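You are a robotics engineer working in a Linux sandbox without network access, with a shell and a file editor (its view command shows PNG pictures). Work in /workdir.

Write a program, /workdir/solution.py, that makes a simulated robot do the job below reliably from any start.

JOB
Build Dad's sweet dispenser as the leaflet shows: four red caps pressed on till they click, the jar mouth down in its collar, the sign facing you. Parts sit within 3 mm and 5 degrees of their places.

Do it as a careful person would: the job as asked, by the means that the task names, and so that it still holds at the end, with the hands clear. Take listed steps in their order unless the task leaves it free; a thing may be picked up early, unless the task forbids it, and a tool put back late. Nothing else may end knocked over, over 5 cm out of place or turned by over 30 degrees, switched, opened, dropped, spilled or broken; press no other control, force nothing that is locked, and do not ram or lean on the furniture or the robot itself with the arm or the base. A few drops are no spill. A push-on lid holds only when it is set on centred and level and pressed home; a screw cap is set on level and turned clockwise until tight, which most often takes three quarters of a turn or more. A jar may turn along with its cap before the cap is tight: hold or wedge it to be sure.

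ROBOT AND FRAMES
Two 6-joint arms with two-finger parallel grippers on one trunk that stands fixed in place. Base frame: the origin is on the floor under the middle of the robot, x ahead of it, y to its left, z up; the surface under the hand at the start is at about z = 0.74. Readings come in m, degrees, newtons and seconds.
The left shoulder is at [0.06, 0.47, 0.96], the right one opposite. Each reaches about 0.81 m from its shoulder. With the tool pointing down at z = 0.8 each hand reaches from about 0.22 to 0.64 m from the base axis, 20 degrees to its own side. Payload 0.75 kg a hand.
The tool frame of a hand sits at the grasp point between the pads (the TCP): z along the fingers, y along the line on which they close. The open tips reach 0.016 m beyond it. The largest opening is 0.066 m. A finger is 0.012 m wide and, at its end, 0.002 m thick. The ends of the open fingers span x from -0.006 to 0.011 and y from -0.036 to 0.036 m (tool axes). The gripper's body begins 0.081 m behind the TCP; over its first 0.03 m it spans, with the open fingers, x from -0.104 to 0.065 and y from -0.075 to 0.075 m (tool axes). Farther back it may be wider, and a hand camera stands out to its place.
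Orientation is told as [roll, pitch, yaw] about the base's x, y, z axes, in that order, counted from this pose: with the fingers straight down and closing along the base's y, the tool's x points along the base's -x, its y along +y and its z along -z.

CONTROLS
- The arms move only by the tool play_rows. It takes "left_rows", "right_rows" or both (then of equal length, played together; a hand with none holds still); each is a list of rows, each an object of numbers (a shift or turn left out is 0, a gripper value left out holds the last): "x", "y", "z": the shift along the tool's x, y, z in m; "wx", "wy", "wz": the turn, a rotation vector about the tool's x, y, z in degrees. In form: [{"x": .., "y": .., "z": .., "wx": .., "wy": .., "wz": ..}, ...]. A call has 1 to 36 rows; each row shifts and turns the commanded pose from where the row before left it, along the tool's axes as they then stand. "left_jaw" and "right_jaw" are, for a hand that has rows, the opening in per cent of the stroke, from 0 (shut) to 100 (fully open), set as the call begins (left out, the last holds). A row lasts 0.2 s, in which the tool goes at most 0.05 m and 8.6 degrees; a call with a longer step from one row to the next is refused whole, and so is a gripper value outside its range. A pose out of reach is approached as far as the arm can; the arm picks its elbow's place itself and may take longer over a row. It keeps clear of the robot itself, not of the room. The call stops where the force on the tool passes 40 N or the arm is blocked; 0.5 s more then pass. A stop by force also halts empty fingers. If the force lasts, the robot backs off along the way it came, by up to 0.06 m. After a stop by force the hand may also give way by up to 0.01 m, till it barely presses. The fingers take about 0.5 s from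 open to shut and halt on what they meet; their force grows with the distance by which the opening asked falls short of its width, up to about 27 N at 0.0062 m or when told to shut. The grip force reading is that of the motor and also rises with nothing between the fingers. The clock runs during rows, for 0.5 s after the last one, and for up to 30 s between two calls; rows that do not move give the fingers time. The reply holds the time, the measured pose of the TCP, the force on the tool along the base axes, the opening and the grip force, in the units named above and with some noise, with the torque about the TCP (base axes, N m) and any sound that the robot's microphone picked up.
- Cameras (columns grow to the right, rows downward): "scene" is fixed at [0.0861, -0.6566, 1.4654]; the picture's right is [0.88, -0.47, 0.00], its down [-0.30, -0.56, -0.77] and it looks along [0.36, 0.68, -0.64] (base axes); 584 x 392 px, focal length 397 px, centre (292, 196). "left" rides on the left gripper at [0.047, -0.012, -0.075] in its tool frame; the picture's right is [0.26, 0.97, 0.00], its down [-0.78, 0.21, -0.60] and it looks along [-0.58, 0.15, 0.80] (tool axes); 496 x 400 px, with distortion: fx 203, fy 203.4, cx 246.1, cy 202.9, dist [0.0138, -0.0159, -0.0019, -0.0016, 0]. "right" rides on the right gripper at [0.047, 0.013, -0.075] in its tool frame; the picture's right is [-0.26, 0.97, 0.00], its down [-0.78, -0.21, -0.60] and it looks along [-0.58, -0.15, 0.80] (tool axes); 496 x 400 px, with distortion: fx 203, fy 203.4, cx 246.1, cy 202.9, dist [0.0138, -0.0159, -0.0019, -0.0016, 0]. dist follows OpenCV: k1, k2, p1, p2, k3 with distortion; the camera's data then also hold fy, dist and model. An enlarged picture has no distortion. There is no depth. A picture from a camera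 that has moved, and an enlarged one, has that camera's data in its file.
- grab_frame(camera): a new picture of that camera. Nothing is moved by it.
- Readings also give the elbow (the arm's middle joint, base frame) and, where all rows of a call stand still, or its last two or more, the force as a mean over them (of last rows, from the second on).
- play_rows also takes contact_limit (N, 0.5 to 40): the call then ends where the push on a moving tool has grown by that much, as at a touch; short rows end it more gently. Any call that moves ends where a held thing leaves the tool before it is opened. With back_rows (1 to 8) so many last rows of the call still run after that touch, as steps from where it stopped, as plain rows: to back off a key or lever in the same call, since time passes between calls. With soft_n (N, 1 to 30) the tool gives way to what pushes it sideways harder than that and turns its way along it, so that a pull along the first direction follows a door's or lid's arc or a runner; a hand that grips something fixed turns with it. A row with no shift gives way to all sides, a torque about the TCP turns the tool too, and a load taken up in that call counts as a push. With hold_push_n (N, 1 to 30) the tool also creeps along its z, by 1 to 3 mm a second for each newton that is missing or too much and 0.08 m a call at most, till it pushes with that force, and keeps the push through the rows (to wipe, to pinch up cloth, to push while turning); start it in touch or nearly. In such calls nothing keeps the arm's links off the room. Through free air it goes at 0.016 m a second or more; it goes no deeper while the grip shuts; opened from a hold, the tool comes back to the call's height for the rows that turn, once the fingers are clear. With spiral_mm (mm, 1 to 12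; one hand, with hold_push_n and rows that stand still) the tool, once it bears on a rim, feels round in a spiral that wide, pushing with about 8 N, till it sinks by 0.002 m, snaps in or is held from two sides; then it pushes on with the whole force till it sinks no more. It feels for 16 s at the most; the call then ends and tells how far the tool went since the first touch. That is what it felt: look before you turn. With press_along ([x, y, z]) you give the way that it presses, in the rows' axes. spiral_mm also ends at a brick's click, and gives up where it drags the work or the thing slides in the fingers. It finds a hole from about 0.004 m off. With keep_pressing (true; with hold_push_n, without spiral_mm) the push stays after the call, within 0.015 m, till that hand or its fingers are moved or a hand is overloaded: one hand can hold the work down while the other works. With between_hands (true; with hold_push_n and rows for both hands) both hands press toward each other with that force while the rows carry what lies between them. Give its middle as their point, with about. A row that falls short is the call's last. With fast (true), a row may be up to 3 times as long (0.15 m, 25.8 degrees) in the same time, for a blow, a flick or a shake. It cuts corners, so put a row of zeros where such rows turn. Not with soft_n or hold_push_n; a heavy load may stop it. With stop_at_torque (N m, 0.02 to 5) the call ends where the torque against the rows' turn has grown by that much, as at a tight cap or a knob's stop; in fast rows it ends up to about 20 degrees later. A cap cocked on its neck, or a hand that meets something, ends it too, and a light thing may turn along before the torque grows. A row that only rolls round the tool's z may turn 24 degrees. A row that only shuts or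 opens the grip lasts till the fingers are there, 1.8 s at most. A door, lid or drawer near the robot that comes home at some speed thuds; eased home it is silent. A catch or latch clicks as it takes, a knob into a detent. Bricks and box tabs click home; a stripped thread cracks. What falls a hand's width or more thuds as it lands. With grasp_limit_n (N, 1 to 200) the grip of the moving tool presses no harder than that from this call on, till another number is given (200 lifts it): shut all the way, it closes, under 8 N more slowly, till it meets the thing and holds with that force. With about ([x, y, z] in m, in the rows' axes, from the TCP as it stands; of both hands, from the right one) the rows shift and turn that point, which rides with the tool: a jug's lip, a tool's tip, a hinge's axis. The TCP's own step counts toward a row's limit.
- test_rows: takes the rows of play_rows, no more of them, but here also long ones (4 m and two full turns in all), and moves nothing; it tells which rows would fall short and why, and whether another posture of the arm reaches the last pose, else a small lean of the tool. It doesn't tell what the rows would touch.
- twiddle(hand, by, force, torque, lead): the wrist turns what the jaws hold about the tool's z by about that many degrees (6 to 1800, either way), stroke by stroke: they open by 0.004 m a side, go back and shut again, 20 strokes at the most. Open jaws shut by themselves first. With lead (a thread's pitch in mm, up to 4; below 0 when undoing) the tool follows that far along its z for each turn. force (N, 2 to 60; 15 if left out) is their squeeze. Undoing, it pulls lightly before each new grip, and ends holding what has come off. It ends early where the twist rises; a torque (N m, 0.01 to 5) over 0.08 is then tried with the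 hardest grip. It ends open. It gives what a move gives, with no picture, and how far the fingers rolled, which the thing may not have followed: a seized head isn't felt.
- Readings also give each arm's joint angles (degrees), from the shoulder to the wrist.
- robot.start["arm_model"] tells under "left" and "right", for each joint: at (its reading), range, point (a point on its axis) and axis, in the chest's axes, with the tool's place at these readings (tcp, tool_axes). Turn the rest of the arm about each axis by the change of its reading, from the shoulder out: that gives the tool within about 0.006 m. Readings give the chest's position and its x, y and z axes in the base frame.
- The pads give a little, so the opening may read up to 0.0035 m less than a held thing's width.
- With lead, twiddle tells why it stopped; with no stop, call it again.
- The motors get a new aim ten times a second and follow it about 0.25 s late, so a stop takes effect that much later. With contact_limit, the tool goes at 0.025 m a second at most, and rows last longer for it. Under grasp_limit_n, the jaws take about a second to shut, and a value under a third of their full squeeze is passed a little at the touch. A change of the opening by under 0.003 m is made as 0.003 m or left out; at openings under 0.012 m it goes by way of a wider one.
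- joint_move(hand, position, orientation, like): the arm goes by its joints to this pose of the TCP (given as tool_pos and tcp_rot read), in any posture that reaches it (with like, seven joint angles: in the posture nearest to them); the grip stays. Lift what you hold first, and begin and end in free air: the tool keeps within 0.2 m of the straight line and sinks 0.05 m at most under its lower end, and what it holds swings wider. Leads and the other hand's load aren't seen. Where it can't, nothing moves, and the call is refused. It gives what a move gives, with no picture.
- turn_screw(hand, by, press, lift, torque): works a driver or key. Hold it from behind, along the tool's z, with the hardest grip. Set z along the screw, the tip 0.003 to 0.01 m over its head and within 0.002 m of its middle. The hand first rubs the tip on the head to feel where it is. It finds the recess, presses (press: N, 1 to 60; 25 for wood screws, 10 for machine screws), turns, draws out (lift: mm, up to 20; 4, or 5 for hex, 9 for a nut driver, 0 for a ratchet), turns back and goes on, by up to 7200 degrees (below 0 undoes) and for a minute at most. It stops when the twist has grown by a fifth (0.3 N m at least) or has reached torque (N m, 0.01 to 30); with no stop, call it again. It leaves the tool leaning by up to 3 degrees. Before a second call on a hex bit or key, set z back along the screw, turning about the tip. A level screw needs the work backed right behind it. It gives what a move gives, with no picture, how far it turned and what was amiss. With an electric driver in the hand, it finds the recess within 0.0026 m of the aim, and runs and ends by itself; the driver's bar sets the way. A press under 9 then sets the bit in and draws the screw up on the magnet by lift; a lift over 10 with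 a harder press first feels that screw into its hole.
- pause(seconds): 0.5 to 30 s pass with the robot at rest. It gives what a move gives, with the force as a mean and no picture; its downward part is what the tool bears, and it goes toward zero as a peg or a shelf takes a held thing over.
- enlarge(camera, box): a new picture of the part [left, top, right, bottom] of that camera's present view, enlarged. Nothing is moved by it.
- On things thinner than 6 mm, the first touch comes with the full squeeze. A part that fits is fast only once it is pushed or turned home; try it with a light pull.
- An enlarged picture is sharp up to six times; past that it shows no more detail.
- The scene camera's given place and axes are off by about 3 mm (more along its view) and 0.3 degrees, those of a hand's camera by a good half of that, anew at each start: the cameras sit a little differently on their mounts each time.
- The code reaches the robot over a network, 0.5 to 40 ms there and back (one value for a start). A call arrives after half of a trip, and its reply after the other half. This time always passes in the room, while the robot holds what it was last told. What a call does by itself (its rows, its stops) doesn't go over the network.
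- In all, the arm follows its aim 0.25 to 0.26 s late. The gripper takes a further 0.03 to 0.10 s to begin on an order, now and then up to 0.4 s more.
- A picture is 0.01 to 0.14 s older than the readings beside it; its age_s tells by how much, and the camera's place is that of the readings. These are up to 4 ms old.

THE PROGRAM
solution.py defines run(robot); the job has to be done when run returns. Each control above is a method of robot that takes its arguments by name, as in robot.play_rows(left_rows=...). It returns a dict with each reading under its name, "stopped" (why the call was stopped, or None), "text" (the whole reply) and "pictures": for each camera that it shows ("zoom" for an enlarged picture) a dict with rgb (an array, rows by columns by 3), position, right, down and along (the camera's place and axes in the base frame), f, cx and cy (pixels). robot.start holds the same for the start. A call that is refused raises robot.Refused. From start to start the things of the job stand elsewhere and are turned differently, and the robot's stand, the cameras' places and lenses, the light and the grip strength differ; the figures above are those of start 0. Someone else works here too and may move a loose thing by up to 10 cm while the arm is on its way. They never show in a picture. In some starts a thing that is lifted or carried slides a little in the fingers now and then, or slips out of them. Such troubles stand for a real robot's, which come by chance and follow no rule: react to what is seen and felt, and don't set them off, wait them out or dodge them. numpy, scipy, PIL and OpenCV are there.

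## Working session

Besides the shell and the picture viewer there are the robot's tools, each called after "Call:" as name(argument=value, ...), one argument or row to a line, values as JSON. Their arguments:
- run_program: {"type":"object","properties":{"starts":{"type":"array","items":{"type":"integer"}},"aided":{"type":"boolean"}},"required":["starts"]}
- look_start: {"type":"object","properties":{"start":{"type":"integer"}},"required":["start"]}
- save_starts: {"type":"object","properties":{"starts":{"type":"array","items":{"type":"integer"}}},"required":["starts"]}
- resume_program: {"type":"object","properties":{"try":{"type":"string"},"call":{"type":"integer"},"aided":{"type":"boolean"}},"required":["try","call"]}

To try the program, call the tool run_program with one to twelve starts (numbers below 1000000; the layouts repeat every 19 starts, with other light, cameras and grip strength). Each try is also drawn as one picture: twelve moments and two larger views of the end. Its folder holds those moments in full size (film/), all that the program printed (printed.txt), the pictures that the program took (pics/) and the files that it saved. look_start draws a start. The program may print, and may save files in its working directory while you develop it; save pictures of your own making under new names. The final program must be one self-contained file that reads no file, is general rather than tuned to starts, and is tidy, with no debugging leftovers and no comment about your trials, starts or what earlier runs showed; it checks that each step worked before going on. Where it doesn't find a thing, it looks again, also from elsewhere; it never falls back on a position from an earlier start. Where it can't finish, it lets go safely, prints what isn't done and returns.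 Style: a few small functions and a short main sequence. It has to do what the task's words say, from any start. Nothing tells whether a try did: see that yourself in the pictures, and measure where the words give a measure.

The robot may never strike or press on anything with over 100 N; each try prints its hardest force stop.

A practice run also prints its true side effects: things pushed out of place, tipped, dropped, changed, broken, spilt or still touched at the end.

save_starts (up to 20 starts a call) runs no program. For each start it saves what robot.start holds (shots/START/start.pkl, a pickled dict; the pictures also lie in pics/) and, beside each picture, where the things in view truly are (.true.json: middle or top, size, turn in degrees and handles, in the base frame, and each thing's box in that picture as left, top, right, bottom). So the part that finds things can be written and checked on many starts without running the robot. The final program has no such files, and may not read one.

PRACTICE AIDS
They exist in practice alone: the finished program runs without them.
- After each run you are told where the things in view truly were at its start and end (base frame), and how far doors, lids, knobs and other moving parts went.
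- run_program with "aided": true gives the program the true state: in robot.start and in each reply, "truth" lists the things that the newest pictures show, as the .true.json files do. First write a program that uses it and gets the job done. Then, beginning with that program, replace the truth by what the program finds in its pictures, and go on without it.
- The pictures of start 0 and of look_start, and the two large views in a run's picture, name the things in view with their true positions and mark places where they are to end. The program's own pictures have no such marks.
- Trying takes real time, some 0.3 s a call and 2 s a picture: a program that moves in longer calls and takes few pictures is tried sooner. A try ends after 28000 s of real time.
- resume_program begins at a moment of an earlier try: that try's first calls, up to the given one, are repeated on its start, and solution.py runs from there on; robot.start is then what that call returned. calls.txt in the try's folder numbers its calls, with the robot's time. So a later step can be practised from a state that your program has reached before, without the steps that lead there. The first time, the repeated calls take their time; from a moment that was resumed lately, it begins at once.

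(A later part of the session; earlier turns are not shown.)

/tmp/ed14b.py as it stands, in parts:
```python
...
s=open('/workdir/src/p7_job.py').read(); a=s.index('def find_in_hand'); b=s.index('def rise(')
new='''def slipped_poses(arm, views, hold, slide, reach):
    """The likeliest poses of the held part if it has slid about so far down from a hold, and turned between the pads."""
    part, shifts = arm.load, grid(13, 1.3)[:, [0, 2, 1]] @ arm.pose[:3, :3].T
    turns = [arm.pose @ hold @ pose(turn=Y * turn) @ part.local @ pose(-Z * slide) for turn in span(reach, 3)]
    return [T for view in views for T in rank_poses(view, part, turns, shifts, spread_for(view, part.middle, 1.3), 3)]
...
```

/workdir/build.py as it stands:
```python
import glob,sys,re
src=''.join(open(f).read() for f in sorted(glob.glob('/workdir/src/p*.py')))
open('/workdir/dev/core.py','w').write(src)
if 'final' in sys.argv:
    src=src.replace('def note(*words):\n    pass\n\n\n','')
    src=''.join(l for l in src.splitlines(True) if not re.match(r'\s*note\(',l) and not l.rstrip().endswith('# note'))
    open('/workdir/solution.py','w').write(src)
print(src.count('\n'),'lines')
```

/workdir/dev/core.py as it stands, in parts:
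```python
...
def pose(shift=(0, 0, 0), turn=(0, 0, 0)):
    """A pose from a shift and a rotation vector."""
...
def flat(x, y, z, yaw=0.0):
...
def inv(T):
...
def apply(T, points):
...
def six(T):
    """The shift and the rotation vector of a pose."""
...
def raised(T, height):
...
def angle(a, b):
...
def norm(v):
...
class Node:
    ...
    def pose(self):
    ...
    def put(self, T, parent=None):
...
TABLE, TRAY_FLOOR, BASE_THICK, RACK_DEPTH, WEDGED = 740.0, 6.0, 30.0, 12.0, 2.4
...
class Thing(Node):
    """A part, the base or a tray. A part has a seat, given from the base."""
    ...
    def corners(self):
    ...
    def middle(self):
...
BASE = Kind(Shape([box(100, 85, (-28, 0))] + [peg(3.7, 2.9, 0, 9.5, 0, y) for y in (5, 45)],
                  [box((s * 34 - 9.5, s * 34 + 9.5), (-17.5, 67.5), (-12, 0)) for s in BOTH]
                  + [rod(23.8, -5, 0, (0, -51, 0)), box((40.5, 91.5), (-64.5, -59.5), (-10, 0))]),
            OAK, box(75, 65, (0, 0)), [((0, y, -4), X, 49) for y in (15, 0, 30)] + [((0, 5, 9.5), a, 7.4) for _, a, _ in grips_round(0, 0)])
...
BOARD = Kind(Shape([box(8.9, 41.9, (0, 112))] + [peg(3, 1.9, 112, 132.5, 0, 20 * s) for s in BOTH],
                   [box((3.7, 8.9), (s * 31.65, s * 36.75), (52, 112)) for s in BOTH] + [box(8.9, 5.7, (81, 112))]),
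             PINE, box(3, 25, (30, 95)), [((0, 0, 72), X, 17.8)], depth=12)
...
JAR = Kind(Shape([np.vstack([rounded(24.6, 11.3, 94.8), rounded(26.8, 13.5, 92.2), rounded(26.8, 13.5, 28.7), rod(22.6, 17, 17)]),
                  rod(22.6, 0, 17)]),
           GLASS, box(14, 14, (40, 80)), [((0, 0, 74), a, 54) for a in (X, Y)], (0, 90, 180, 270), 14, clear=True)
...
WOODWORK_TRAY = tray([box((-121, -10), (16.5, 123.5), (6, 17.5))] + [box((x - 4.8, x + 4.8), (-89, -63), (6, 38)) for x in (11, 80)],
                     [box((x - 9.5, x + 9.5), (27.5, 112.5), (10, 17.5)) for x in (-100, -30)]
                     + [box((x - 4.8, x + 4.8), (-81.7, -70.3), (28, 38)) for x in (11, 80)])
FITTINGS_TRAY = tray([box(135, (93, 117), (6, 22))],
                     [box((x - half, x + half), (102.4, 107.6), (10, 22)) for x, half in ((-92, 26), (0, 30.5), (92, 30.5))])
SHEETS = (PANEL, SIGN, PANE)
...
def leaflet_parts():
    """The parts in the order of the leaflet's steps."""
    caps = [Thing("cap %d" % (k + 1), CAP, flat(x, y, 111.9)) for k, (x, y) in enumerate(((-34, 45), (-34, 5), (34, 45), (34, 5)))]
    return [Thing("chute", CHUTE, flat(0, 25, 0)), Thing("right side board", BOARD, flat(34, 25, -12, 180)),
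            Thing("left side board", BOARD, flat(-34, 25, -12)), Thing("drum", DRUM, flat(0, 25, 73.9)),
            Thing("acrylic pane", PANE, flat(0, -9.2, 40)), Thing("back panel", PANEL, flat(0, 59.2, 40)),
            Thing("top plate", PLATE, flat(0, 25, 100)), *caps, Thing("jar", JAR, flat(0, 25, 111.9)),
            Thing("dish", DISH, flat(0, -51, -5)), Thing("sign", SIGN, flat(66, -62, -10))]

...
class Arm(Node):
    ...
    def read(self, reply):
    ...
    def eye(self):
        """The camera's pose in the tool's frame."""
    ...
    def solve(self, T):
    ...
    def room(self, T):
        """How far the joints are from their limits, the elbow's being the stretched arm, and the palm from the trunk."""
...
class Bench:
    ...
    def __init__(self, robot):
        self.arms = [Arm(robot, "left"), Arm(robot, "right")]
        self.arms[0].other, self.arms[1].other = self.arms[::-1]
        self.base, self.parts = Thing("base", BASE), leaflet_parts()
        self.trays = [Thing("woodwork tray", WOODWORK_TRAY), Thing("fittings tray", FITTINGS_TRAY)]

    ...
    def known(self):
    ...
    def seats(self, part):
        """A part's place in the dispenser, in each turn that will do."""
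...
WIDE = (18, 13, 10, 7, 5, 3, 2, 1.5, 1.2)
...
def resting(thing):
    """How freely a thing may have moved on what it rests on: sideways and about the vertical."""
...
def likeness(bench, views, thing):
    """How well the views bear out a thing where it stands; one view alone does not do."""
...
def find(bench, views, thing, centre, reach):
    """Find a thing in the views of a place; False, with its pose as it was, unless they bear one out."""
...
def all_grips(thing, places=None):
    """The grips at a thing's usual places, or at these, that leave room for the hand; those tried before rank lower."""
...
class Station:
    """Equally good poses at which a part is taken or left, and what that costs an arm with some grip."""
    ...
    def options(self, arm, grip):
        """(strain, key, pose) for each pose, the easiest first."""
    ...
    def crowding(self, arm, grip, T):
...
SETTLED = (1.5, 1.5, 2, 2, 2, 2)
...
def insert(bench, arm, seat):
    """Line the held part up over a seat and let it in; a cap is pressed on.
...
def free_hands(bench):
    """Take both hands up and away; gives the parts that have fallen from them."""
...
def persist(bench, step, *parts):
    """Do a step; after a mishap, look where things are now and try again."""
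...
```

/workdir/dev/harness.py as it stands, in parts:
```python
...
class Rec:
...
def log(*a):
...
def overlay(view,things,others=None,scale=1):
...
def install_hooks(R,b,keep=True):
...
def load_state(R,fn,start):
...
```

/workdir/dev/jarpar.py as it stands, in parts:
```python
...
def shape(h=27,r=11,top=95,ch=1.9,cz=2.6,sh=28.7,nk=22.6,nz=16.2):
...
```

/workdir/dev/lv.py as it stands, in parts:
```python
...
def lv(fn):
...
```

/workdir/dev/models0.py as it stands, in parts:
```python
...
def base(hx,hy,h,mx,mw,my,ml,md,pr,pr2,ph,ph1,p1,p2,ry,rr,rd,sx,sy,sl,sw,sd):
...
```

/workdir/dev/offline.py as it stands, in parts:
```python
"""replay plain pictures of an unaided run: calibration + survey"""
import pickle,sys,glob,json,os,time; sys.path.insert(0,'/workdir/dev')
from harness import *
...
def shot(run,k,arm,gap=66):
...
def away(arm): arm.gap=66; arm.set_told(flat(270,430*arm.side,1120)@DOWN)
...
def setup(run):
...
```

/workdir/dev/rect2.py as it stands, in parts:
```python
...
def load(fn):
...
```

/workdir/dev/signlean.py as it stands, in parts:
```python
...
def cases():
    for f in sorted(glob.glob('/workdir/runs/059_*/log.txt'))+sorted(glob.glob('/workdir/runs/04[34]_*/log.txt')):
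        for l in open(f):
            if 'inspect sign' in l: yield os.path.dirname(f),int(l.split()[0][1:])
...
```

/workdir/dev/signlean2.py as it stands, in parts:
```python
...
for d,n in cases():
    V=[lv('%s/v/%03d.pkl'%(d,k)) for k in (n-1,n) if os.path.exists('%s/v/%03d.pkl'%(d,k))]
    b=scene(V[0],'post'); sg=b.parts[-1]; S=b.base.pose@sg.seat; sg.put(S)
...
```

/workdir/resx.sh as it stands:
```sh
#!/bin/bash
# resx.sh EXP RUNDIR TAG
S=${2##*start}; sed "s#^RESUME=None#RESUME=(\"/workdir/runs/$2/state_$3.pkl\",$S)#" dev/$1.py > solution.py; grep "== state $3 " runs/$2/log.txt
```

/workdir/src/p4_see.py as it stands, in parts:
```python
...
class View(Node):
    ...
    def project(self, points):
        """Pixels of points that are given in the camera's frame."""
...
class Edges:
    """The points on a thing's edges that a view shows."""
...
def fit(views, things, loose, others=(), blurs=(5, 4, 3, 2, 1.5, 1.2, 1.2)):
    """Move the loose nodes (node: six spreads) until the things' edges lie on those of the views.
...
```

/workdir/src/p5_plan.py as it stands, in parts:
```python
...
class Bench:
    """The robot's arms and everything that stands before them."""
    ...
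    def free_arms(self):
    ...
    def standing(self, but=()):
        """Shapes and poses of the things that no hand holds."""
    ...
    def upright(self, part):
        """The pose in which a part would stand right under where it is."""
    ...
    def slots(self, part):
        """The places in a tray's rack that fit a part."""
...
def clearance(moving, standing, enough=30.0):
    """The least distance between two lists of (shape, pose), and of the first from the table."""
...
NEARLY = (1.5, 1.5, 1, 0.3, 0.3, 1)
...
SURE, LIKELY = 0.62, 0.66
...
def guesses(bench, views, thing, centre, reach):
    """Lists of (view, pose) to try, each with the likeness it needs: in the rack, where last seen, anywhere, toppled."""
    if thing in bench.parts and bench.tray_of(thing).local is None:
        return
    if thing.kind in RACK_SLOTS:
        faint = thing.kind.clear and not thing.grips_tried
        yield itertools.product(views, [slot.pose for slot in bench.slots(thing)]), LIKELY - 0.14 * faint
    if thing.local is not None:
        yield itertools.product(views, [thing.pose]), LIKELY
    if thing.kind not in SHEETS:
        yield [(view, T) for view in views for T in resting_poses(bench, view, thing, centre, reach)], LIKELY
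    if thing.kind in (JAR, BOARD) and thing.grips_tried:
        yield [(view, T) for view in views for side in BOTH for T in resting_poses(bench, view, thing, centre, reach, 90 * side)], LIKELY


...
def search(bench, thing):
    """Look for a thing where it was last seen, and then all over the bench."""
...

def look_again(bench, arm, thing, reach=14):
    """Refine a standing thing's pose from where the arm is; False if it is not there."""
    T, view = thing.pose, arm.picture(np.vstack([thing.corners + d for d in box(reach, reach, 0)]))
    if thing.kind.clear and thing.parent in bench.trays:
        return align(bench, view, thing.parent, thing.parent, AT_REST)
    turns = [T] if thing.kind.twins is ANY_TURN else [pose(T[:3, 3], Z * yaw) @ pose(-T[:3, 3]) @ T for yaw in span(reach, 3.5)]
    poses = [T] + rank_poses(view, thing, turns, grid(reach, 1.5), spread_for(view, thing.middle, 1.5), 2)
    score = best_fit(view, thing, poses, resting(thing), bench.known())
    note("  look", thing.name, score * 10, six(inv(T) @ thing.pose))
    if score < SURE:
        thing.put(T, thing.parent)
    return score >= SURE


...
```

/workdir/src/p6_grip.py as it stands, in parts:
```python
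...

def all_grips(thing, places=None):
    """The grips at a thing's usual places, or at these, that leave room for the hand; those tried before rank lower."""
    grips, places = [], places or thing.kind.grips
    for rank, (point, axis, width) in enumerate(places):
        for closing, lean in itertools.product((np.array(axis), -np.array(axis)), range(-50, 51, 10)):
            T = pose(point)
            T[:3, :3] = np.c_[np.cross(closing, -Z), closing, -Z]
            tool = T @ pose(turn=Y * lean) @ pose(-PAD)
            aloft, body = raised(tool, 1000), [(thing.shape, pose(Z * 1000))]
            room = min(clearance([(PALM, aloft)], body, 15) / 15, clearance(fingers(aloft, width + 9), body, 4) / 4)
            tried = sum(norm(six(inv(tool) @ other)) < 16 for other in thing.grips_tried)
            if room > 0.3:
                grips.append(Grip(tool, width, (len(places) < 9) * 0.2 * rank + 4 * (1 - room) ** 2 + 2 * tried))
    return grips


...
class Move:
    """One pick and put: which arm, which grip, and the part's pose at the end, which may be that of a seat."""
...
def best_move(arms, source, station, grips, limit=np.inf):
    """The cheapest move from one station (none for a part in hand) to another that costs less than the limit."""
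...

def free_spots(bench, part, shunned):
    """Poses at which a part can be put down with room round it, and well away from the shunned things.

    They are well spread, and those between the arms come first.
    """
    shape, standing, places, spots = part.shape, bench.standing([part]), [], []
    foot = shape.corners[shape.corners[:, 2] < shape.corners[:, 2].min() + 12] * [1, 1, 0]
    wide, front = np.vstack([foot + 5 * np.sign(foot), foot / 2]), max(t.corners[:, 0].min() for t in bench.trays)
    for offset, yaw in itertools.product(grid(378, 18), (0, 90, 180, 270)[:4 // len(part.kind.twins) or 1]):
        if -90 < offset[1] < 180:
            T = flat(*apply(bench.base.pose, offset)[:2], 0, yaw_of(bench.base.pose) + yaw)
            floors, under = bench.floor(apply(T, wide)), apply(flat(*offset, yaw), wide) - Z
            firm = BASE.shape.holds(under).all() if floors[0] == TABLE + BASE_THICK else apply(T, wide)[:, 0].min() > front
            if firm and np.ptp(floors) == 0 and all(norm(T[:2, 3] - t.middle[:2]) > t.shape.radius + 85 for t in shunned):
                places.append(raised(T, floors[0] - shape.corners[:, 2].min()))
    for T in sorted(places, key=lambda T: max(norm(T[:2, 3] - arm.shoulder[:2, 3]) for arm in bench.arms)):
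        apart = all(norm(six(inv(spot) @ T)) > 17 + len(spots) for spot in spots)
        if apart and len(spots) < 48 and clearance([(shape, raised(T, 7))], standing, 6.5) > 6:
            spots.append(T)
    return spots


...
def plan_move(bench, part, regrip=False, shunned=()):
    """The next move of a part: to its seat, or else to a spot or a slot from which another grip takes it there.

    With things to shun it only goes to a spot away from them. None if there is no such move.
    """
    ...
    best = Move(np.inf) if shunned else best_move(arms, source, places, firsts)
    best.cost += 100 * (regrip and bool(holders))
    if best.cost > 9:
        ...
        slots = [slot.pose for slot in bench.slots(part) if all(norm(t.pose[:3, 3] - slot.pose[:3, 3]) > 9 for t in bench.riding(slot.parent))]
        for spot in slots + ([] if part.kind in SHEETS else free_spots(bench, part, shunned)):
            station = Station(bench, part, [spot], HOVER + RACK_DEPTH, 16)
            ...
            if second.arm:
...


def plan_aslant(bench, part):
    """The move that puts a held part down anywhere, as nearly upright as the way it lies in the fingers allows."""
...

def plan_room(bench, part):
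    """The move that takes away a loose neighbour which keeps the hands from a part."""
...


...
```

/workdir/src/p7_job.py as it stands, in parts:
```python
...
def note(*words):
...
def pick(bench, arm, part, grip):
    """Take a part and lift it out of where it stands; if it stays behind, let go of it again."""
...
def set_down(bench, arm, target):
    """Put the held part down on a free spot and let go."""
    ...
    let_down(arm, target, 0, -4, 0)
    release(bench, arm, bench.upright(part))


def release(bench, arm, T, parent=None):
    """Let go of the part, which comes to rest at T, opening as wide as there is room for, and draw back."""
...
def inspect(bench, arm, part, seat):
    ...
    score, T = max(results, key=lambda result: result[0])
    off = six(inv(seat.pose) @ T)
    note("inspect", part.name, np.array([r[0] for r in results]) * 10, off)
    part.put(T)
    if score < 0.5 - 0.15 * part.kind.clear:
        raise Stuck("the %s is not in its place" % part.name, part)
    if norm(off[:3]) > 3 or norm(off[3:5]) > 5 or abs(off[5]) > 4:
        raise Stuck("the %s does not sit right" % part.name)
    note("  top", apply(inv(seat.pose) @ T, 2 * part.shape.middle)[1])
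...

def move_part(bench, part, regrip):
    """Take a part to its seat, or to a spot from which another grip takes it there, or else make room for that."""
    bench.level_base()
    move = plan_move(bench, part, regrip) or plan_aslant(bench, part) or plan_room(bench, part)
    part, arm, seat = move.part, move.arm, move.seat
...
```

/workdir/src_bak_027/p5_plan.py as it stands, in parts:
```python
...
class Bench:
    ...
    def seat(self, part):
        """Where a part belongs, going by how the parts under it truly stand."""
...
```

```bash
cd /workdir; sed -n '/^class Edges/,/^def rank_poses/p' src/p4_see.py | head -120; sed -n '/^def best_fit/,+16p' src/p4_see.py; cat > /tmp/o196.py <<'E'
import sys; sys.path.insert(0,'/workdir/dev')
from offline import *
core.note=lambda *a:print(*a) if 'board' in str(a) else None
run='072_start196'
b,T=setup(run); L=b.arms[0]
def both(k,name):
    t=T[name]; P,par=t.pose,t.parent; v=shot(run,k,L); out=[]
    for f in (0,180):
        t.put(P@pose(turn=Z*f)); out.append(round(fit([v],[t],{t:resting(t)},b.known()),2))
    print(k,name,out,'shown %.2f'%Edges(v,t,b.known()).shown); t.put(P,par)
for k in (47,50,52,169,171,174,259,309):
    for n in ('right side board','left side board'): both(k,n)
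views=[shot(run,k,L) for k in (169,171,174)]
for t in [b.trays[0],T['right side board'],T['left side board']]: find(b,views,t,np.r_[b.trays[0].middle[:2],TABLE],225)
E
python3 /tmp/o196.py; python3 mont.py 3 0.6 runs/072_start196/pics/{169,171,174,259,304,309}_zoom.png
```

```text
class Edges:
    """The points on a thing's edges that a view shows."""

    def __init__(self, view, thing, others):
        self.view, self.thing = view, thing
        C = inv(view.pose) @ thing.pose
        ids = thing.shape.outline(inv(C)[:3, 3])
        blockers = [t for t in others if t is not thing and t.local is not None and not t.kind.clear]
        self.ids = ids[view.shows(apply(C, thing.shape.points[ids]), blockers)]
        self.shown = len(self.ids) / max(len(ids), 1)

    def measure(self, blur):
        """Offsets to the nearest edges of the picture, their weights, and their gradients in the room."""
        view, shape = self.view, self.thing.shape
        C = inv(view.pose) @ self.thing.pose
        P = apply(C, shape.points[self.ids])
        normals, scale = view.normals(P, shape.along[self.ids] @ C[:3, :3].T)
        self.pixels = view.project(P)
        offsets, strength = view.edges_near(self.pixels, normals, int(2.2 * blur + 2))
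        merit = strength / (strength + 4) * np.exp(-offsets**2 / (2 * blur**2))
        best = (np.arange(len(P)), merit.argmax(1))
        self.share = np.minimum(shape.length[self.ids] * scale, 8) / 8
        self.support = np.clip(((strength * np.exp(-offsets**2 / 2.5)).max(1) - 1.3) / 2.2, 0, 1)
        gradient = np.c_[normals, -(normals * P[:, :2]).sum(1) / P[:, 2]] * view.f / P[:, 2:]
        return offsets[best], merit[best] * self.share, gradient @ view.pose[:3, :3].T


def agreement(edges):
    """The part of these model edges that the pictures bear out."""
    edges = [e for e in edges if len(e.ids) >= 5]
    for e in edges:
        e.measure(1.2)
    return float(sum((e.support * e.share).sum() for e in edges) / (sum(e.share.sum() for e in edges) + 1))


def fit(views, things, loose, others=(), blurs=(5, 4, 3, 2, 1.5, 1.2, 1.2)):
    """Move the loose nodes (node: six spreads) until the things' edges lie on those of the views.

    One thing in one view counts as TRUST measurements at most, as its errors go together. Gives the agreement.
    """
    nodes, moved = list(loose), np.zeros(6 * len(loose))
    stiffness = np.concatenate([1 / np.square(loose[n]) for n in nodes])
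    for stage, blur in enumerate(blurs):
        if stage % 3 == 0:
            edges = [Edges(v, t, list(others) or things) for v in views for t in things]
        H, g = np.diag(stiffness), -stiffness * moved
        for e in (e for e in edges if len(e.ids) >= 5):
            offsets, weights, gradient = e.measure(blur)
            points, J = apply(e.thing.pose, e.thing.shape.points[e.ids]), np.zeros((len(offsets), len(g)))
            for k, node in enumerate(nodes):
                sign, T = (node in e.thing.chain()) - (node is e.view), node.pose
                if sign:
                    lever = np.radians(np.cross(points - T[:3, 3], gradient))
                    J[:, 6 * k:6 * k + 6] = sign * np.c_[gradient @ T[:3, :3], lever @ T[:3, :3]]
            weights = weights / max(1.0, weights.sum() / TRUST) / max(1.0, blur / 1.5) ** 2
            H, g = H + J.T @ (J * weights[:, None]), g + J.T @ (weights * offsets)
        step = np.linalg.solve(H, g)
        moved += step
        for k, node in enumerate(nodes):
            node.local = node.local @ from_six(step[6 * k:6 * k + 6])
    return agreement(edges)


def rank_poses(view, thing, turns, shifts, spread, count):
def best_fit(view, thing, poses, spreads, others=()):
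    """Fit a thing from each of these poses and leave it at the best; gives its agreement."""
    results = [(0.0, thing.local)]
    for T in poses:
        thing.put(T, thing.parent)
        results.append((fit([view], [thing], {thing: spreads}, others), thing.local))
    best, thing.local = max(results, key=lambda r: r[0])
    return best


def grid(reach, step):
    return np.array([(x, y, 0) for x in span(reach, step) for y in span(reach, step)], float)
47 right side board [0.91, 0.86] shown 0.89
47 left side board [0.93, 0.91] shown 0.89
50 right side board [0.95, 0.9] shown 1.00
50 left side board [0.91, 0.74] shown 1.00
52 right side board [0.93, 0.9] shown 1.00
52 left side board [0.94, 0.89] shown 1.00
169 right side board [0.25, 0.24] shown 0.78
169 left side board [0.57, 0.59] shown 0.90
171 right side board [0.36, 0.39] shown 0.36
171 left side board [0.32, 0.31] shown 0.79
174 right side board [0.4, 0.32] shown 0.48
174 left side board [0.62, 0.57] shown 0.87
259 right side board [0.89, 0.85] shown 0.99
259 left side board [0.93, 0.73] shown 0.67
309 right side board [0.22, 0.21] shown 0.72
309 left side board [0.92, 0.87] shown 1.00
  find right side board 0.37 [505.2 459.1 750.3   0.    0.1 -83.1] [0.  3.7 1.5]
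  find right side board 0.37 [505.2 459.1 750.3   0.    0.1 -83.1] [0.  3.7]
  find right side board 0.70 [506.6 361.8 745.8   0.1  -0.2 -91.2] [0.  7.  6.8 7.  6.9]
  find left side board 0.55 [504.  394.  750.4   0.    0.   83.1] [0.  4.7 4.9 5.  5.5]
  find left side board 0.54 [506.6 393.4 750.3  -0.   -0.1 -91.8] [0.  5.  5.4]
  find left side board 0.68 [503.7 424.1 746.   -0.1   0.  -87.1] [0.  6.8 5.  5.1 5.3]
```

View /tmp/m.png

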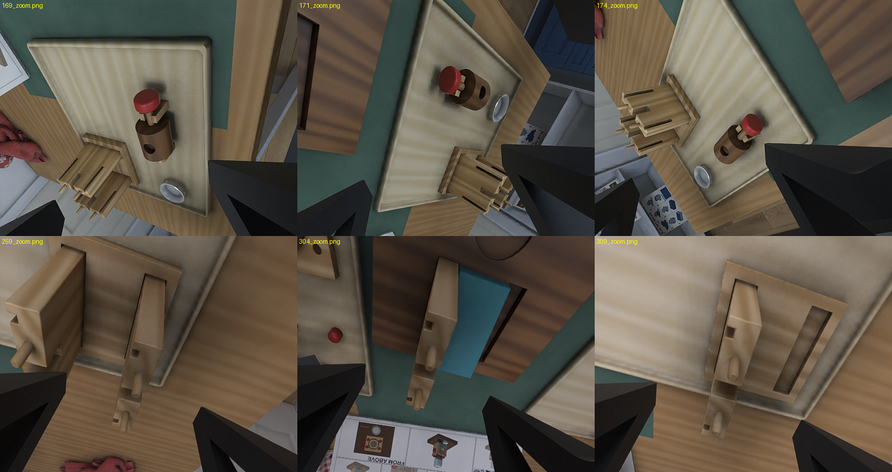

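```bash
cd /workdir; cat > /tmp/o196.py <<'E'
import sys; sys.path.insert(0,'/workdir/dev')
from offline import *
core.note=lambda *a:print(*a) if 'board' in str(a) else None
run='072_start196'
b,T=setup(run); L=b.arms[1]
views=[shot(run,k,L) for k in (169,171,174)]
for t in [b.trays[0],T['right side board'],T['left side board']]: find(b,views,t,np.r_[b.trays[0].middle[:2],TABLE],225)
E
python3 /tmp/o196.py > /tmp/o196.txt 2>&1 &
cat > /tmp/o205.py <<'E'
import sys; sys.path.insert(0,'/workdir/dev')
from offline import *
core.note=lambda *a:print(*a)
run='072_start205'
b,T=setup(run); R=b.arms[1]; jar=T['jar']
print(six(b.base.pose),six(b.trays[1].pose),six(jar.pose))
d=jar.pose[:2,3]-[397,-275]
b.base.put(flat(367+d[0],13+d[1],770,-92))
for p in b.parts[:b.parts.index(jar)]: s=b.seats(p)[0]; p.put(s.pose,s.parent)
jar.grips_tried=[np.eye(4)]
views=[shot(run,k,R) for k in (874,876,878)]
jar.put(flat(395,-220,746,0))
print(find(b,views,jar,np.r_[395,-220,TABLE],140)); print(jar.pose.round(2),jar.middle); away(R)
pickle.dump({t.name:t.pose for t in b.known()},open('/tmp/j205.pkl','wb'))
src=Station(b,jar,[jar.pose],35,16)
for g in all_grips(jar):
  for a in b.arms:
    t=jar.pose@g.tool
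    if t[2,2]<-0.5: print(a.name,t[:3,2].round(2),'room %.0f'%a.room(t),a.solve(t),'strain %.1f'%src.options(a,g)[0][0],'crowd %.1f'%src.crowding(a,g,jar.pose))
E
python3 /tmp/o205.py; wait; cat /tmp/o196.txt
```

```text
[516.5  13.9 770.    0.    0.   15.1] [ 473.9 -271.7  739.9   -0.2   -0.2  -94.4] [ 397.8 -272.2  746.     0.2   -0.1   -3.6]
  find jar 0.21 [ 402.2 -205.6  749.5   -2.    -6.2   -7.6] [0.  1.8 1.8 1.9 1.5 2.1 1.4 1.8 2.  1.3]
  find jar 0.41 [ 369.7 -188.4  746.    -0.     0.1   41.3] [0.  4.  4.1 4.1 4.1 2.5 3.5 3.3 2.5 2.5 3.5 3.2 2.4 3.  3.5 2.7 3.5 3.  2.5]
  find jar 0.73 [ 416.8 -217.9  772.8  -87.2  -26.4   26.4] [0.  7.3 7.3 7.3 7.3 6.6 6.8 6.6 6.8 6.6 6.7 6.6 6.8]
True
[[   0.8    0.    -0.6  416.8]
 [   0.6   -0.     0.8 -217.9]
 [  -0.    -1.    -0.   772.8]
 [   0.     0.     0.     1. ]] [ 390.6 -178.5  772.8]
left [ 0.4 -0.6 -0.6] room -4 [-65.2  58.9  62.5  38.   11.2 -43.2] strain inf crowd inf
right [ 0.4 -0.6 -0.6] room 29 [ 63.1  51.   78.8 -42.4  82.8 137.8] strain 2.8 crowd inf
left [ 0.4 -0.5 -0.8] room 13 [-64.8  61.9  50.7  11.7  28.1 -16.9] strain 2.6 crowd inf
right [ 0.4 -0.5 -0.8] room 34 [ 60.4  45.9  83.5 -36.7  74.6 134.5] strain 1.8 crowd inf
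left [ 0.4 -0.5 -0.8] room 8 [-64.9  61.1  53.   12.5  26.6 162.2] strain 2.7 crowd inf
right [ 0.4 -0.5 -0.8] room 33 [ 60.9  46.7  82.8 -36.5  74.8 -45.1] strain 1.8 crowd inf
left [ 0.4 -0.6 -0.6] room -5 [-65.3  58.7  63.9  42.5  10.3 132.2] strain inf crowd inf
right [ 0.4 -0.6 -0.6] room 28 [ 63.5  51.9  78.  -42.2  83.  -41.9] strain 2.8 crowd inf
  find right side board 0.94 [499.4 457.8 750.2  -0.1  -0.   91.6] [0.  9.4 9.3 9.  9. ]
  find left side board 0.91 [498.6 389.1 750.3  -0.   -0.  -89. ] [0.  9.1 9.1 8.7 8.5]
```

```bash
cd /workdir; cat > /tmp/o205b.py <<'E'
import sys; sys.path.insert(0,'/workdir/dev')
from offline import *
run='072_start205'
b,T=setup(run); R=b.arms[1]; jar=T['jar']
for n,P in pickle.load(open('/tmp/j205.pkl','rb')).items(): T[n].put(P)
P=jar.pose; ims=[]
for ks in ((874,876,878),(901,903,905)):
  views=[shot(run,k,R) for k in ks]
  for f in (0,180):
    jar.put(P); m=jar.middle; jar.put(pose(m,Z*f)@pose(-m)@P)
    s=fit(views,[jar],{jar:resting(jar)},b.known(),WIDE[2:]); print(ks,f,round(s,2),round(likeness(b,views,jar),2),jar.middle,jar.pose[:3,2].round(2))
    if ks[0]==874:
      row=[]
      for v in views:
        im=overlay(v,[jar],b.known()); c=v.project(apply(inv(v.pose),jar.middle)[None])[0].astype(int); im=np.pad(im,((90,90),(90,90),(0,0)))
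        row.append(cv2.resize(im[c[1]:c[1]+180,c[0]:c[0]+180],None,fx=2,fy=2))
      ims.append(np.hstack(row))
cv2.imwrite('/tmp/m.png',np.vstack(ims)[...,::-1])
E
python3 /tmp/o205b.py; cat dev/exptopple.py; sed -n '/^def rank_poses/,+22p' src/p4_see.py
```

```text
(874, 876, 878) 0 0.73 0.74 [ 390.6 -179.   773. ] [-0.6  0.8  0. ]
(874, 876, 878) 180 0.47 0.48 [ 389.8 -177.1  772.7] [ 0.5 -0.9 -0. ]
(901, 903, 905) 0 0.73 0.73 [ 391.4 -178.3  772.9] [-0.5  0.8  0. ]
(901, 903, 905) 180 0.54 0.54 [ 390.7 -178.2  772.6] [ 0.5 -0.9 -0. ]
import sys; sys.path.insert(0,'/workdir/dev')
from harness import *
RESUME=None
def run(robot):
    R=Rec(robot); done=set(); pick0=core.pick
    def pick1(b,a,p,g):
        pick0(b,a,p,g)
        if p.kind in (JAR,DRUM,CHUTE) and p.name not in done or p.name=='left side board' and p.name not in done:
            done.add(p.name); T=way_out(b,a,a.pose); a.slide(T)
            if p.kind is JAR:
                T=max([T@pose(PAD,Y*s*42)@pose(-PAD) for s in BOTH],key=lambda P:-P[2,2]+(a.room(P)>3)); T=raised(T,755-apply(T@a.carried,p.shape.corners)[:,2].min())
            elif p.kind is DRUM: T=pose((-12,5,0))@T@pose(turn=Z*30)
            elif p.kind is CHUTE:
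                tr=b.trays[0]; l=apply(inv(tr.pose),p.pose[:3,3]); T=pose(tr.pose[:3,0]*(132-l[0]))@T
            else:
                T=pose((0,0,0))@T@pose(PAD,Y*(25 if a.room(T@pose(PAD,Y*25)@pose(-PAD))>a.room(T@pose(PAD,-Y*25)@pose(-PAD)) else -25))@pose(-PAD); done.add(p.name); return
            a.slide(T); log('inject',p.name,six(p.pose)); a.jaw(FULL_GAP); a.slide(backed(a.pose,90)); a.jaw(0)
    core.pick=pick1
    try:
        b=load_state(R,*RESUME); install_hooks(R,b)
        for p in b.parts: persist(b,install,p)
        persist(b,review); let_go(b); print([p.name for p in b.loose()])
    except Exception: log(traceback.format_exc()); print(traceback.format_exc()[-320:])
    CUR['flush']()
def rank_poses(view, thing, turns, shifts, spread, count):
    """The poses, each one of the turns moved by one of the shifts, that suit the picture best."""
    maps, hidden, colour = view.edge_maps(spread), view.finger_mask(), thing.kind.colour(view.logs)
    shape, moves, found = thing.shape, (shifts @ view.pose[:3, :3]).astype(np.float32), []

    def mean_at(values, points, weights, moves):
        pixels = view.project(points.astype(np.float32)[None] + moves[:, None]) + 0.5
        u, v = [np.clip(pixels[..., k], 0, view.size[k] - 1).astype(int) for k in (0, 1)]
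        seen = (view.inside(pixels) & ~hidden[v, u]) * weights
        return (values(v, u) * seen).sum(1) / np.maximum(seen.sum(1), 0.6 * weights.sum())

    for T in turns:
        C = inv(view.pose) @ T
        tinted = mean_at(lambda v, u: colour[v, u], apply(C, thing.kind.patches), np.ones(len(thing.kind.patches)), moves)
        kept = np.flatnonzero(tinted > 0.25)
        if len(kept):
            ids = shape.outline(inv(C)[:3, 3] - shifts[kept].mean(0) @ T[:3, :3], 160)
            P = apply(C, shape.points[ids])
            normals, scale = view.normals(P + moves[kept].mean(0), shape.along[ids] @ C[:3, :3].T)
            heading = np.round(np.arctan2(normals[:, 1], normals[:, 0]) * HEADINGS / np.pi).astype(int) % HEADINGS
            score = mean_at(lambda v, u: maps[heading, v, u], P, shape.length[ids] * scale, moves[kept]) * (0.4 + 0.6 * tinted[kept])
            found += [(score[k], pose(shifts[kept[k]]) @ T) for k in np.argsort(-score)[:2]]
    return [T for _, T in sorted(found, key=lambda f: -f[0])[:count]]
```

View /tmp/m.png

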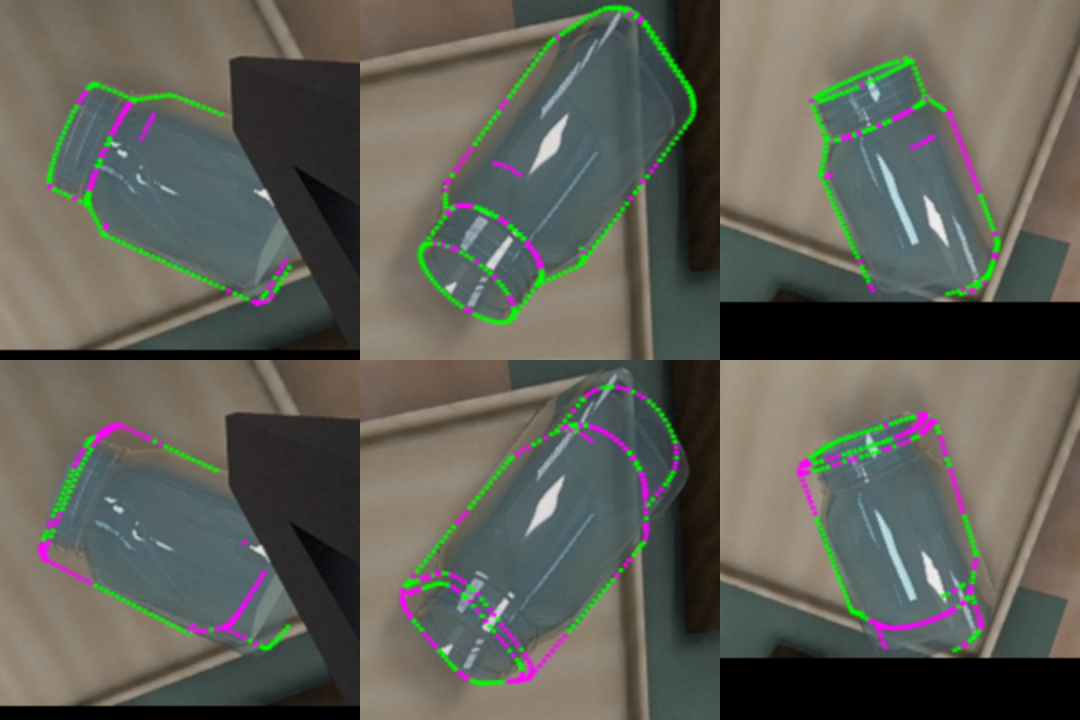

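```bash
cd /workdir; python3 - <<'E'
import sys; sys.path.insert(0,'/workdir/dev'); from ed import sub
sub('p6_grip.py','def all_grips(thing, places=None):','def all_grips(thing, places=None, steepest=50):')
sub('p6_grip.py','range(-50, 51, 10)):','range(-steepest, steepest + 1, 10)):')
sub('p6_grip.py','''def free_spots(bench, part, shunned):
    """Poses at which a part can be put down with room round it, and well away from the shunned things.
''','''def free_spots(bench, part, shunned, turn=np.eye(4)):
    """Poses at which a part, upright or turned like this, can be put down with room round it and well away from the shunned things.
''')
sub('p6_grip.py','''    shape, standing, places, spots = part.shape, bench.standing([part]), [], []
    foot = shape.corners[shape.corners[:, 2] < shape.corners[:, 2].min() + 12] * [1, 1, 0]
''','''    corners, standing, places, spots = apply(turn, part.shape.corners), bench.standing([part]), [], []
    foot = corners[corners[:, 2] < corners[:, 2].min() + 12] * [1, 1, 0]
''')
sub('p6_grip.py','(0, 90, 180, 270)[:4 // len(part.kind.twins) or 1]):','np.arange(0, 360 if is_toppled(part) else 360 / len(part.kind.twins), 90)):')
sub('p6_grip.py','norm(T[:2, 3] - t.middle[:2]) > t.shape.radius + 85 for t in shunned):\n                places.append(raised(T, floors[0] - shape.corners[:, 2].min()))','norm(T[:2, 3] - t.middle[:2]) > t.shape.radius + 85 for t in shunned):\n                places.append(raised(T, floors[0] - corners[:, 2].min()) @ turn)')
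sub('p6_grip.py','clearance([(shape, raised(T, 7))], standing, 6.5) > 6:\n            spots','clearance([(part.shape, raised(T, 7))], standing, 6.5) > 6:\n            spots')
sub('p6_grip.py','def free_spots(','''def is_toppled(part):
    return angle(part.pose[:3, 2], Z) > 60


def free_spots(''')
sub('p6_grip.py','def plan_room(','''def plan_lying(bench, part):
    """The move that lays a toppled part where there is room, turned so that a hand can stand it up from there."""
    if is_toppled(part) and bench.free_arms() == bench.arms:
        up, best = max((X, -X, Y, -Y), key=lambda axis: part.pose[2, :3] @ axis), Move(np.inf)
        source, righting = Station(bench, part, [part.pose], 35, 16), all_grips(part)
        grips = all_grips(part, [(part.shape.middle + shift * Z, *place[1:]) for shift in (8, -5) for place in part.kind.grips], 130)
        for spot in free_spots(bench, part, [bench.base], pose(turn=90 * np.cross(up, Z)) @ pose(-part.shape.middle)):
            station = Station(bench, part, [spot], 35, 16)
            second = best_move(bench.arms, None, station, righting, best.cost)
            first = best_move(bench.arms, source, station, grips, best.cost - second.cost) if second.arm else second
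            if first.arm:
                best, best.cost, best.part = first, first.cost + second.cost, part
        return best if best.arm else None


def plan_room(''')
sub('p7_job.py','plan_aslant(bench, part) or plan_room','plan_aslant(bench, part) or plan_lying(bench, part) or plan_room')
sub('p7_job.py','''    release(bench, arm, bench.upright(part))''','''    release(bench, arm, part.pose if is_toppled(part) else bench.upright(part))''')
sub('p5_plan.py','''        yield itertools.product(views, [slot.pose for slot in bench.slots(thing)]), LIKELY - 0.14 * faint
''','''        slots = [slot.pose for slot in bench.slots(thing)]
        facing_alike = [T for T in slots if thing.local is not None and T[:3, 0] @ thing.pose[:3, 0] > 0]
        yield itertools.product(views, facing_alike or slots), LIKELY - 0.14 * faint
''')
E
python3 build.py; cat > /tmp/p205.py <<'E'
import sys; sys.path.insert(0,'/workdir/dev')
from offline import *
run='072_start205'
b,T=setup(run); jar=T['jar']
for n,P in pickle.load(open('/tmp/j205.pkl','rb')).items(): T[n].put(P)
for p in b.parts[:b.parts.index(jar)]: s=b.seats(p)[0]; p.put(s.pose,s.parent)
rng=np.random.default_rng(int(sys.argv[1])); P0=jar.pose
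for i in range(9):
    P=P0 if i==0 else flat(rng.uniform(380,490),rng.uniform(-370,-185),772.8,rng.uniform(0,360))@pose(turn=X*90*rng.choice([-1,1]))@pose(-jar.shape.middle)
    jar.put(P); out=[]; t0=time.process_time()
    for k in range(4):
        m=plan_move(b,jar); tag='move'
        if not m: m=plan_lying(b,jar); tag='lying'
        if not m: out.append('NONE'); break
        out.append('%s %s %.1f %s'%(tag,m.arm.name[0],m.cost,'SEAT' if m.seat else m.target[:2,3].round()))
        if m.seat: break
        jar.put(m.target)
    print(apply(P,jar.shape.middle)[:2].round(),P[:2,2].round(1),out,'%.0fs'%(time.process_time()-t0),flush=True)
E
timeout 100 python3 /tmp/p205.py 1 > /tmp/p1.txt 2>&1 &
cat > /tmp/face.py <<'E'
import sys; sys.path.insert(0,'/workdir/dev')
print(open('/workdir/dev/lv.py').read())
E
python3 /tmp/face.py; wait; cat /tmp/p1.txt
```

```text
2131 lines
import pickle,sys,glob; sys.path.insert(0,'/workdir/dev')
from harness import *
from truthy import true_things
from rect2 import rectify
from rect import paste
def lv(fn):
    o=pickle.load(open(fn,'rb')); v=View.__new__(View); Node.__init__(v,o['pose']); v.rgb,v.f,v.centre=o['rgb'],o['f'],o['centre']; v.size=np.array(v.rgb.shape[1::-1])
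    v.fingers=[(FINGERS[s],T) for s,T in zip((-1,1),o['fingers'])]; v.tone=cv2.GaussianBlur(np.sqrt(v.rgb.astype('f4'))*16,(0,0),.8)
    v.other_arm=list(zip([FINGERS[-1],FINGERS[1],PALM,LOWER_ARM],o.get('other',[])))
    v.logs=np.log(cv2.GaussianBlur(v.rgb.astype(np.float32),(0,0),1.5)+6)
    v.tag,v.hand,v.truth,v.tool,v.gap,v.prior,v.post,v.load=[o[k] for k in('tag','arm','truth','tool','gap','prior','post','load')]; return v

[ 391. -178.] [-0.6  0.8] ['lying r 1.8 [ 398. -154.]', 'move r 4.6 SEAT'] 5s
[ 436. -194.] [ 0.8 -0.6] ['move r 4.7 SEAT'] 0s
[ 414. -292.] [-0.9 -0.5] ['lying r 1.8 [ 375. -302.]', 'move r 4.6 SEAT'] 5s
[ 425. -268.] [ 0.2 -1. ] ['move r 4.6 SEAT'] 0s
[ 439. -309.] [-1.  -0.2] ['lying r 1.8 [ 375. -302.]', 'move r 4.6 SEAT'] 5s
[ 413. -286.] [-0.7  0.7] ['move r 4.6 SEAT'] 0s
[ 402. -321.] [1. 0.] ['move r 5.8 SEAT'] 0s
[ 411. -280.] [-0.1 -1. ] ['move r 4.6 SEAT'] 0s
[ 460. -270.] [1.  0.2] ['lying r 1.8 [ 375. -302.]', 'move r 4.6 SEAT'] 5s
```

```bash
cd /workdir; python3 - <<'E'
import sys; sys.path.insert(0,'/workdir/dev'); from ed import sub
sub('p6_grip.py','best.cost += 100 * (regrip and bool(holders))','best.cost += 100 * (regrip and bool(holders) or is_toppled(part))')
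E
python3 build.py; timeout 100 python3 /tmp/p205.py 2 > /tmp/p1.txt 2>&1 &
cat > /tmp/face.py <<'E'
import sys,re; sys.path.insert(0,'/workdir/dev')
from lv import *
def things(v):
    ts=[Thing("base",BASE)]+leaflet_parts()+[Thing("woodwork tray",WOODWORK_TRAY),Thing("fittings tray",FITTINGS_TRAY)]
    ts=[t for t in ts if t.name in v.post]
    for t in ts: t.put(v.post[t.name])
    return {t.name:t for t in ts}
A,B=[],[]
for run in sorted(glob.glob('runs/059_*')+glob.glob('runs/07[01]_*')):
    for l in open(run+'/log.txt'):
        m=re.match(r'#(\d+) +(look|inspect) (\w+ side board)',l)
        if m:
            n=int(m[1]); fs=[run+'/v/%03d.pkl'%k for k in ((n,) if m[2]=='look' else (n-1,n))]; vs=[lv(f) for f in fs if os.path.exists(f)]
            T=things(vs[0]); t=T[m[3]]; P=t.pose; s=[]
            for f in (0,180):
                t.put(P@pose(turn=Z*f)); s.append(fit(vs,[t],{t:SETTLED},list(T.values())))
            (A if m[2]=='look' else B).append(round(100*(s[0]-s[1])))
print(sorted(A)); print(sorted(B))
E
python3 /tmp/face.py; wait; cat /tmp/p1.txt
```

```text
2131 lines
[-1, 0, 2, 2, 4, 4, 4, 4, 4, 5, 6, 6, 6, 6, 6, 6, 6, 6, 6, 7, 7, 7, 7, 7, 7, 7, 7, 7, 7, 7, 8, 8, 8, 8, 8, 8, 8, 8, 9, 9, 9, 12, 12, 13, 13, 13, 13, 14, 14, 14, 14, 15, 16, 16]
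[3, 3, 4, 4, 5, 5, 5, 5, 5, 6, 6, 6, 6, 6, 6, 6, 6, 6, 6, 7, 8, 9, 10, 14, 22, 22, 23, 23, 23, 24, 24, 24, 25, 25, 26, 26, 27, 28, 28, 28, 28, 31]
[ 391. -178.] [-0.6  0.8] ['lying r 1.8 [ 398. -154.]', 'move r 11.7 [316.  72.]', 'move l 3.0 SEAT'] 9s
[ 409. -315.] [0.9 0.4] ['lying r 1.8 [ 398. -154.]', 'move r 11.7 [316.  72.]', 'move l 3.0 SEAT'] 8s
[ 446. -235.] [-0.9  0.4] ['move r 11.7 [316.  72.]', 'move l 3.0 SEAT'] 4s
[ 386. -319.] [ 0.8 -0.5] ['move r 12.6 [492. -43.]', 'move r 4.0 SEAT'] 4s
[ 397. -290.] [-0.9  0.5] ['move r 12.6 [492. -43.]', 'move r 4.0 SEAT'] 4s
[ 427. -253.] [-0.2 -1. ] ['move r 11.7 [316.  72.]', 'move l 3.0 SEAT'] 4s
[ 423. -335.] [0.8 0.6] ['lying r 1.8 [ 375. -302.]', 'move r 12.6 [ 433. -167.]', 'move r 4.0 SEAT'] 8s
[ 436. -205.] [-1.  -0.2] ['move r 12.1 [316.  72.]', 'move l 3.0 SEAT'] 4s
[ 482. -283.] [ 0.9 -0.3] ['lying r 1.8 [ 398. -154.]', 'move r 11.7 [316.  72.]', 'move l 3.0 SEAT'] 9s
```

```bash
cd /workdir; python3 - <<'E'
import sys; sys.path.insert(0,'/workdir/dev'); from ed import sub
sub('p6_grip.py','''        for spot in slots + ([] if part.kind in SHEETS else free_spots(bench, part, shunned)):''','''        spots = [] if part.kind in SHEETS else free_spots(bench, part, shunned or [bench.base] * is_toppled(part))
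        for spot in slots + spots:''')
sub('p6_grip.py','return angle(part.pose[:3, 2], Z) > 60','return bool(angle(part.pose[:3, 2], Z) > 60)')
sub('p5_plan.py','def look_again(','''def correct_facing(bench, views, thing):
    """Take a board to be turned about if the views show its grooves on the other side."""
    if thing.kind is BOARD:
        facings, scores = (thing.local, thing.local @ pose(turn=Z * 180)), []
        for facing in facings:
            thing.local = facing
            scores.append(fit(views, [thing], {thing: NEARLY}, bench.known()))
        thing.local = facings[scores[1] > scores[0] + 0.025]


def look_again(''')
sub('p5_plan.py','''    if score < SURE:
        thing.put(T, thing.parent)
    return score >= SURE''','''    correct_facing(bench, [view], thing)
    if score < SURE:
        thing.put(T, thing.parent)
    return score >= SURE''')
sub('p7_job.py','''    off = six(inv(seat.pose) @ T)
    note("inspect", part.name, np.array([r[0] for r in results]) * 10, off)
    part.put(T)
''','''    part.put(T)
    correct_facing(bench, views, part)
    off = six(inv(seat.pose) @ part.pose)
    note("inspect", part.name, np.array([r[0] for r in results]) * 10, off)
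''')
E
cat > dev/explying.py <<'E'
import sys; sys.path.insert(0,'/workdir/dev')
from harness import *
RESUME=None
def run(robot):
    R=Rec(robot); keep={n:getattr(core,n) for n in ('correct_facing','plan_move','insert')}
    try:
        b=load_state(R,*RESUME) if RESUME else Bench(R); install_hooks(R,b); st=dict(blind=1,force=1)
        def truth(tag): log('TRUTH',tag,[(t['name'][:8],t['centre'],t['yaw'],t['tilt']) for t in R.truth if t['name'][:3] in('upt','gro')])
        if not RESUME:
            for step in (calibrate,survey,bring_base): persist(b,step)
        jar=[p for p in b.parts if p.kind is JAR][0]
        try:
            P=jar.pose; turn=pose(turn=X*90)@pose(-jar.shape.middle); jar.put(P@turn); spots=free_spots(b,jar,[b.base],turn); jar.put(P)
            m=best_move(b.arms,Station(b,jar,[P],35,16),Station(b,jar,[s@pose(turn=Z*k) for s in spots for k in (0,90,180,270)],35,16),all_grips(jar))
            log('LAY',m.cost,m.target); pick(b,m.arm,jar,m.grip); set_down(b,m.arm,m.target); free_hands(b)
            jar.put(b.upright(jar)) if not RESUME else 0; search(b,jar); truth('laid')
            def plan_move(bench,part,*a,**k):
                if part is jar and st['force']: st['force']=0; return None
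                return keep['plan_move'](bench,part,*a,**k)
            core.plan_move=plan_move
            def right(bench):
                for k in range(4):
                    if is_toppled(jar) or any(a.load for a in b.arms): move_part(b,jar,k==0); truth('moved')
            persist(b,right); free_hands(b); search(b,jar); truth('righted')
        except Exception: log(traceback.format_exc()); print(traceback.format_exc()[-120:]); free_hands(b)
        def cf(bench,views,t):
            if st['blind'] and t.parent in b.trays: return
            st['blind']=0; keep['correct_facing'](bench,views,t)
        board=b.parts[1]; board.local=board.local@pose(turn=Z*180); core.correct_facing=cf; st['blind']=R.n%4>0
        persist(b,install,board); truth('board'); free_hands(b); log('DONE')
    except Exception: log(traceback.format_exc()); print(traceback.format_exc()[-120:])
    for n,f in keep.items(): setattr(core,n,f)
    CUR['flush']()
E
python3 build.py; timeout 60 python3 /tmp/p205.py 2 > /tmp/p1.txt 2>&1 &
./resx.sh explying 059_start166 base && timeout 100 python3 dev/drysol.py | tail -5; grep "plan\|LAY\|STUCK" /tmp/dry/log.txt | cut -c1-120; wait; cat /tmp/p1.txt
```

```text
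2144 lines
== state base call 123 time 106.8 256.2 cpu 40
#223   align [9.] [0. 0. 0. 0. 0. 0.]
#223 inspect right side board [9.] [0. 0. 0. 0. 0. 0.]
#223   top 0.0
TRUTH board []
DONE
LAY 4.539361451827872 [[  -1.    -0.    -0.   295. ]
#177 plan right side board left True 8.1 [  0.    6.5  81.4  97.5  97.5 -45.5]
[ 391. -178.] [-0.6  0.8] ['lying r 1.8 [ 398. -154.]', 'move r 12.6 [ 396. -201.]', 'move r 4.0 SEAT'] 8s
[ 409. -315.] [0.9 0.4] ['lying r 1.8 [ 398. -154.]', 'move r 12.6 [ 396. -201.]', 'move r 4.0 SEAT'] 7s
[ 446. -235.] [-0.9  0.4] ['move r 12.6 [ 396. -201.]', 'move r 4.0 SEAT'] 4s
[ 386. -319.] [ 0.8 -0.5] ['move r 12.6 [ 396. -201.]', 'move r 4.0 SEAT'] 4s
[ 397. -290.] [-0.9  0.5] ['move r 12.6 [ 396. -201.]', 'move r 4.0 SEAT'] 3s
[ 427. -253.] [-0.2 -1. ] ['move r 12.6 [ 396. -201.]', 'move r 4.0 SEAT'] 4s
[ 423. -335.] [0.8 0.6] ['lying r 1.8 [ 375. -302.]', 'move r 12.6 [ 487. -169.]', 'move r 4.0 SEAT'] 7s
[ 436. -205.] [-1.  -0.2] ['move r 12.6 [ 396. -201.]', 'move r 4.0 SEAT'] 3s
[ 482. -283.] [ 0.9 -0.3] ['lying r 1.8 [ 398. -154.]', 'move r 12.6 [ 396. -201.]', 'move r 4.0 SEAT'] 7s
```

```bash
cd /workdir; sed -i 's/jar.put(b.upright(jar)) if not RESUME else 0; search(b,jar); truth/RESUME or (jar.put(b.upright(jar)),search(b,jar)); truth/' dev/explying.py; ./resx.sh explying 059_start166 base && timeout 100 python3 dev/drysol.py | tail -3; grep "plan\|LAY\|STUCK\|Error" /tmp/dry/log.txt | cut -c1-120; cp dev/explying.py solution.py
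```

```text
== state base call 123 time 106.8 256.2 cpu 40
#274   top 0.0
TRUTH board []
DONE
LAY 4.539361451827872 [[  -1.    -0.    -0.   295. ]
#158 plan jar right False 1.8 [  0.  -11.   52.4 -69.3 -69.3 -69.3]
#186 plan jar right False 11.8 [  0.   -6.5  83.4 -97.5  97.5  45.5]
#228 plan right side board left True 8.1 [  0.    6.5  81.4  97.5  97.5 -45.5]
```

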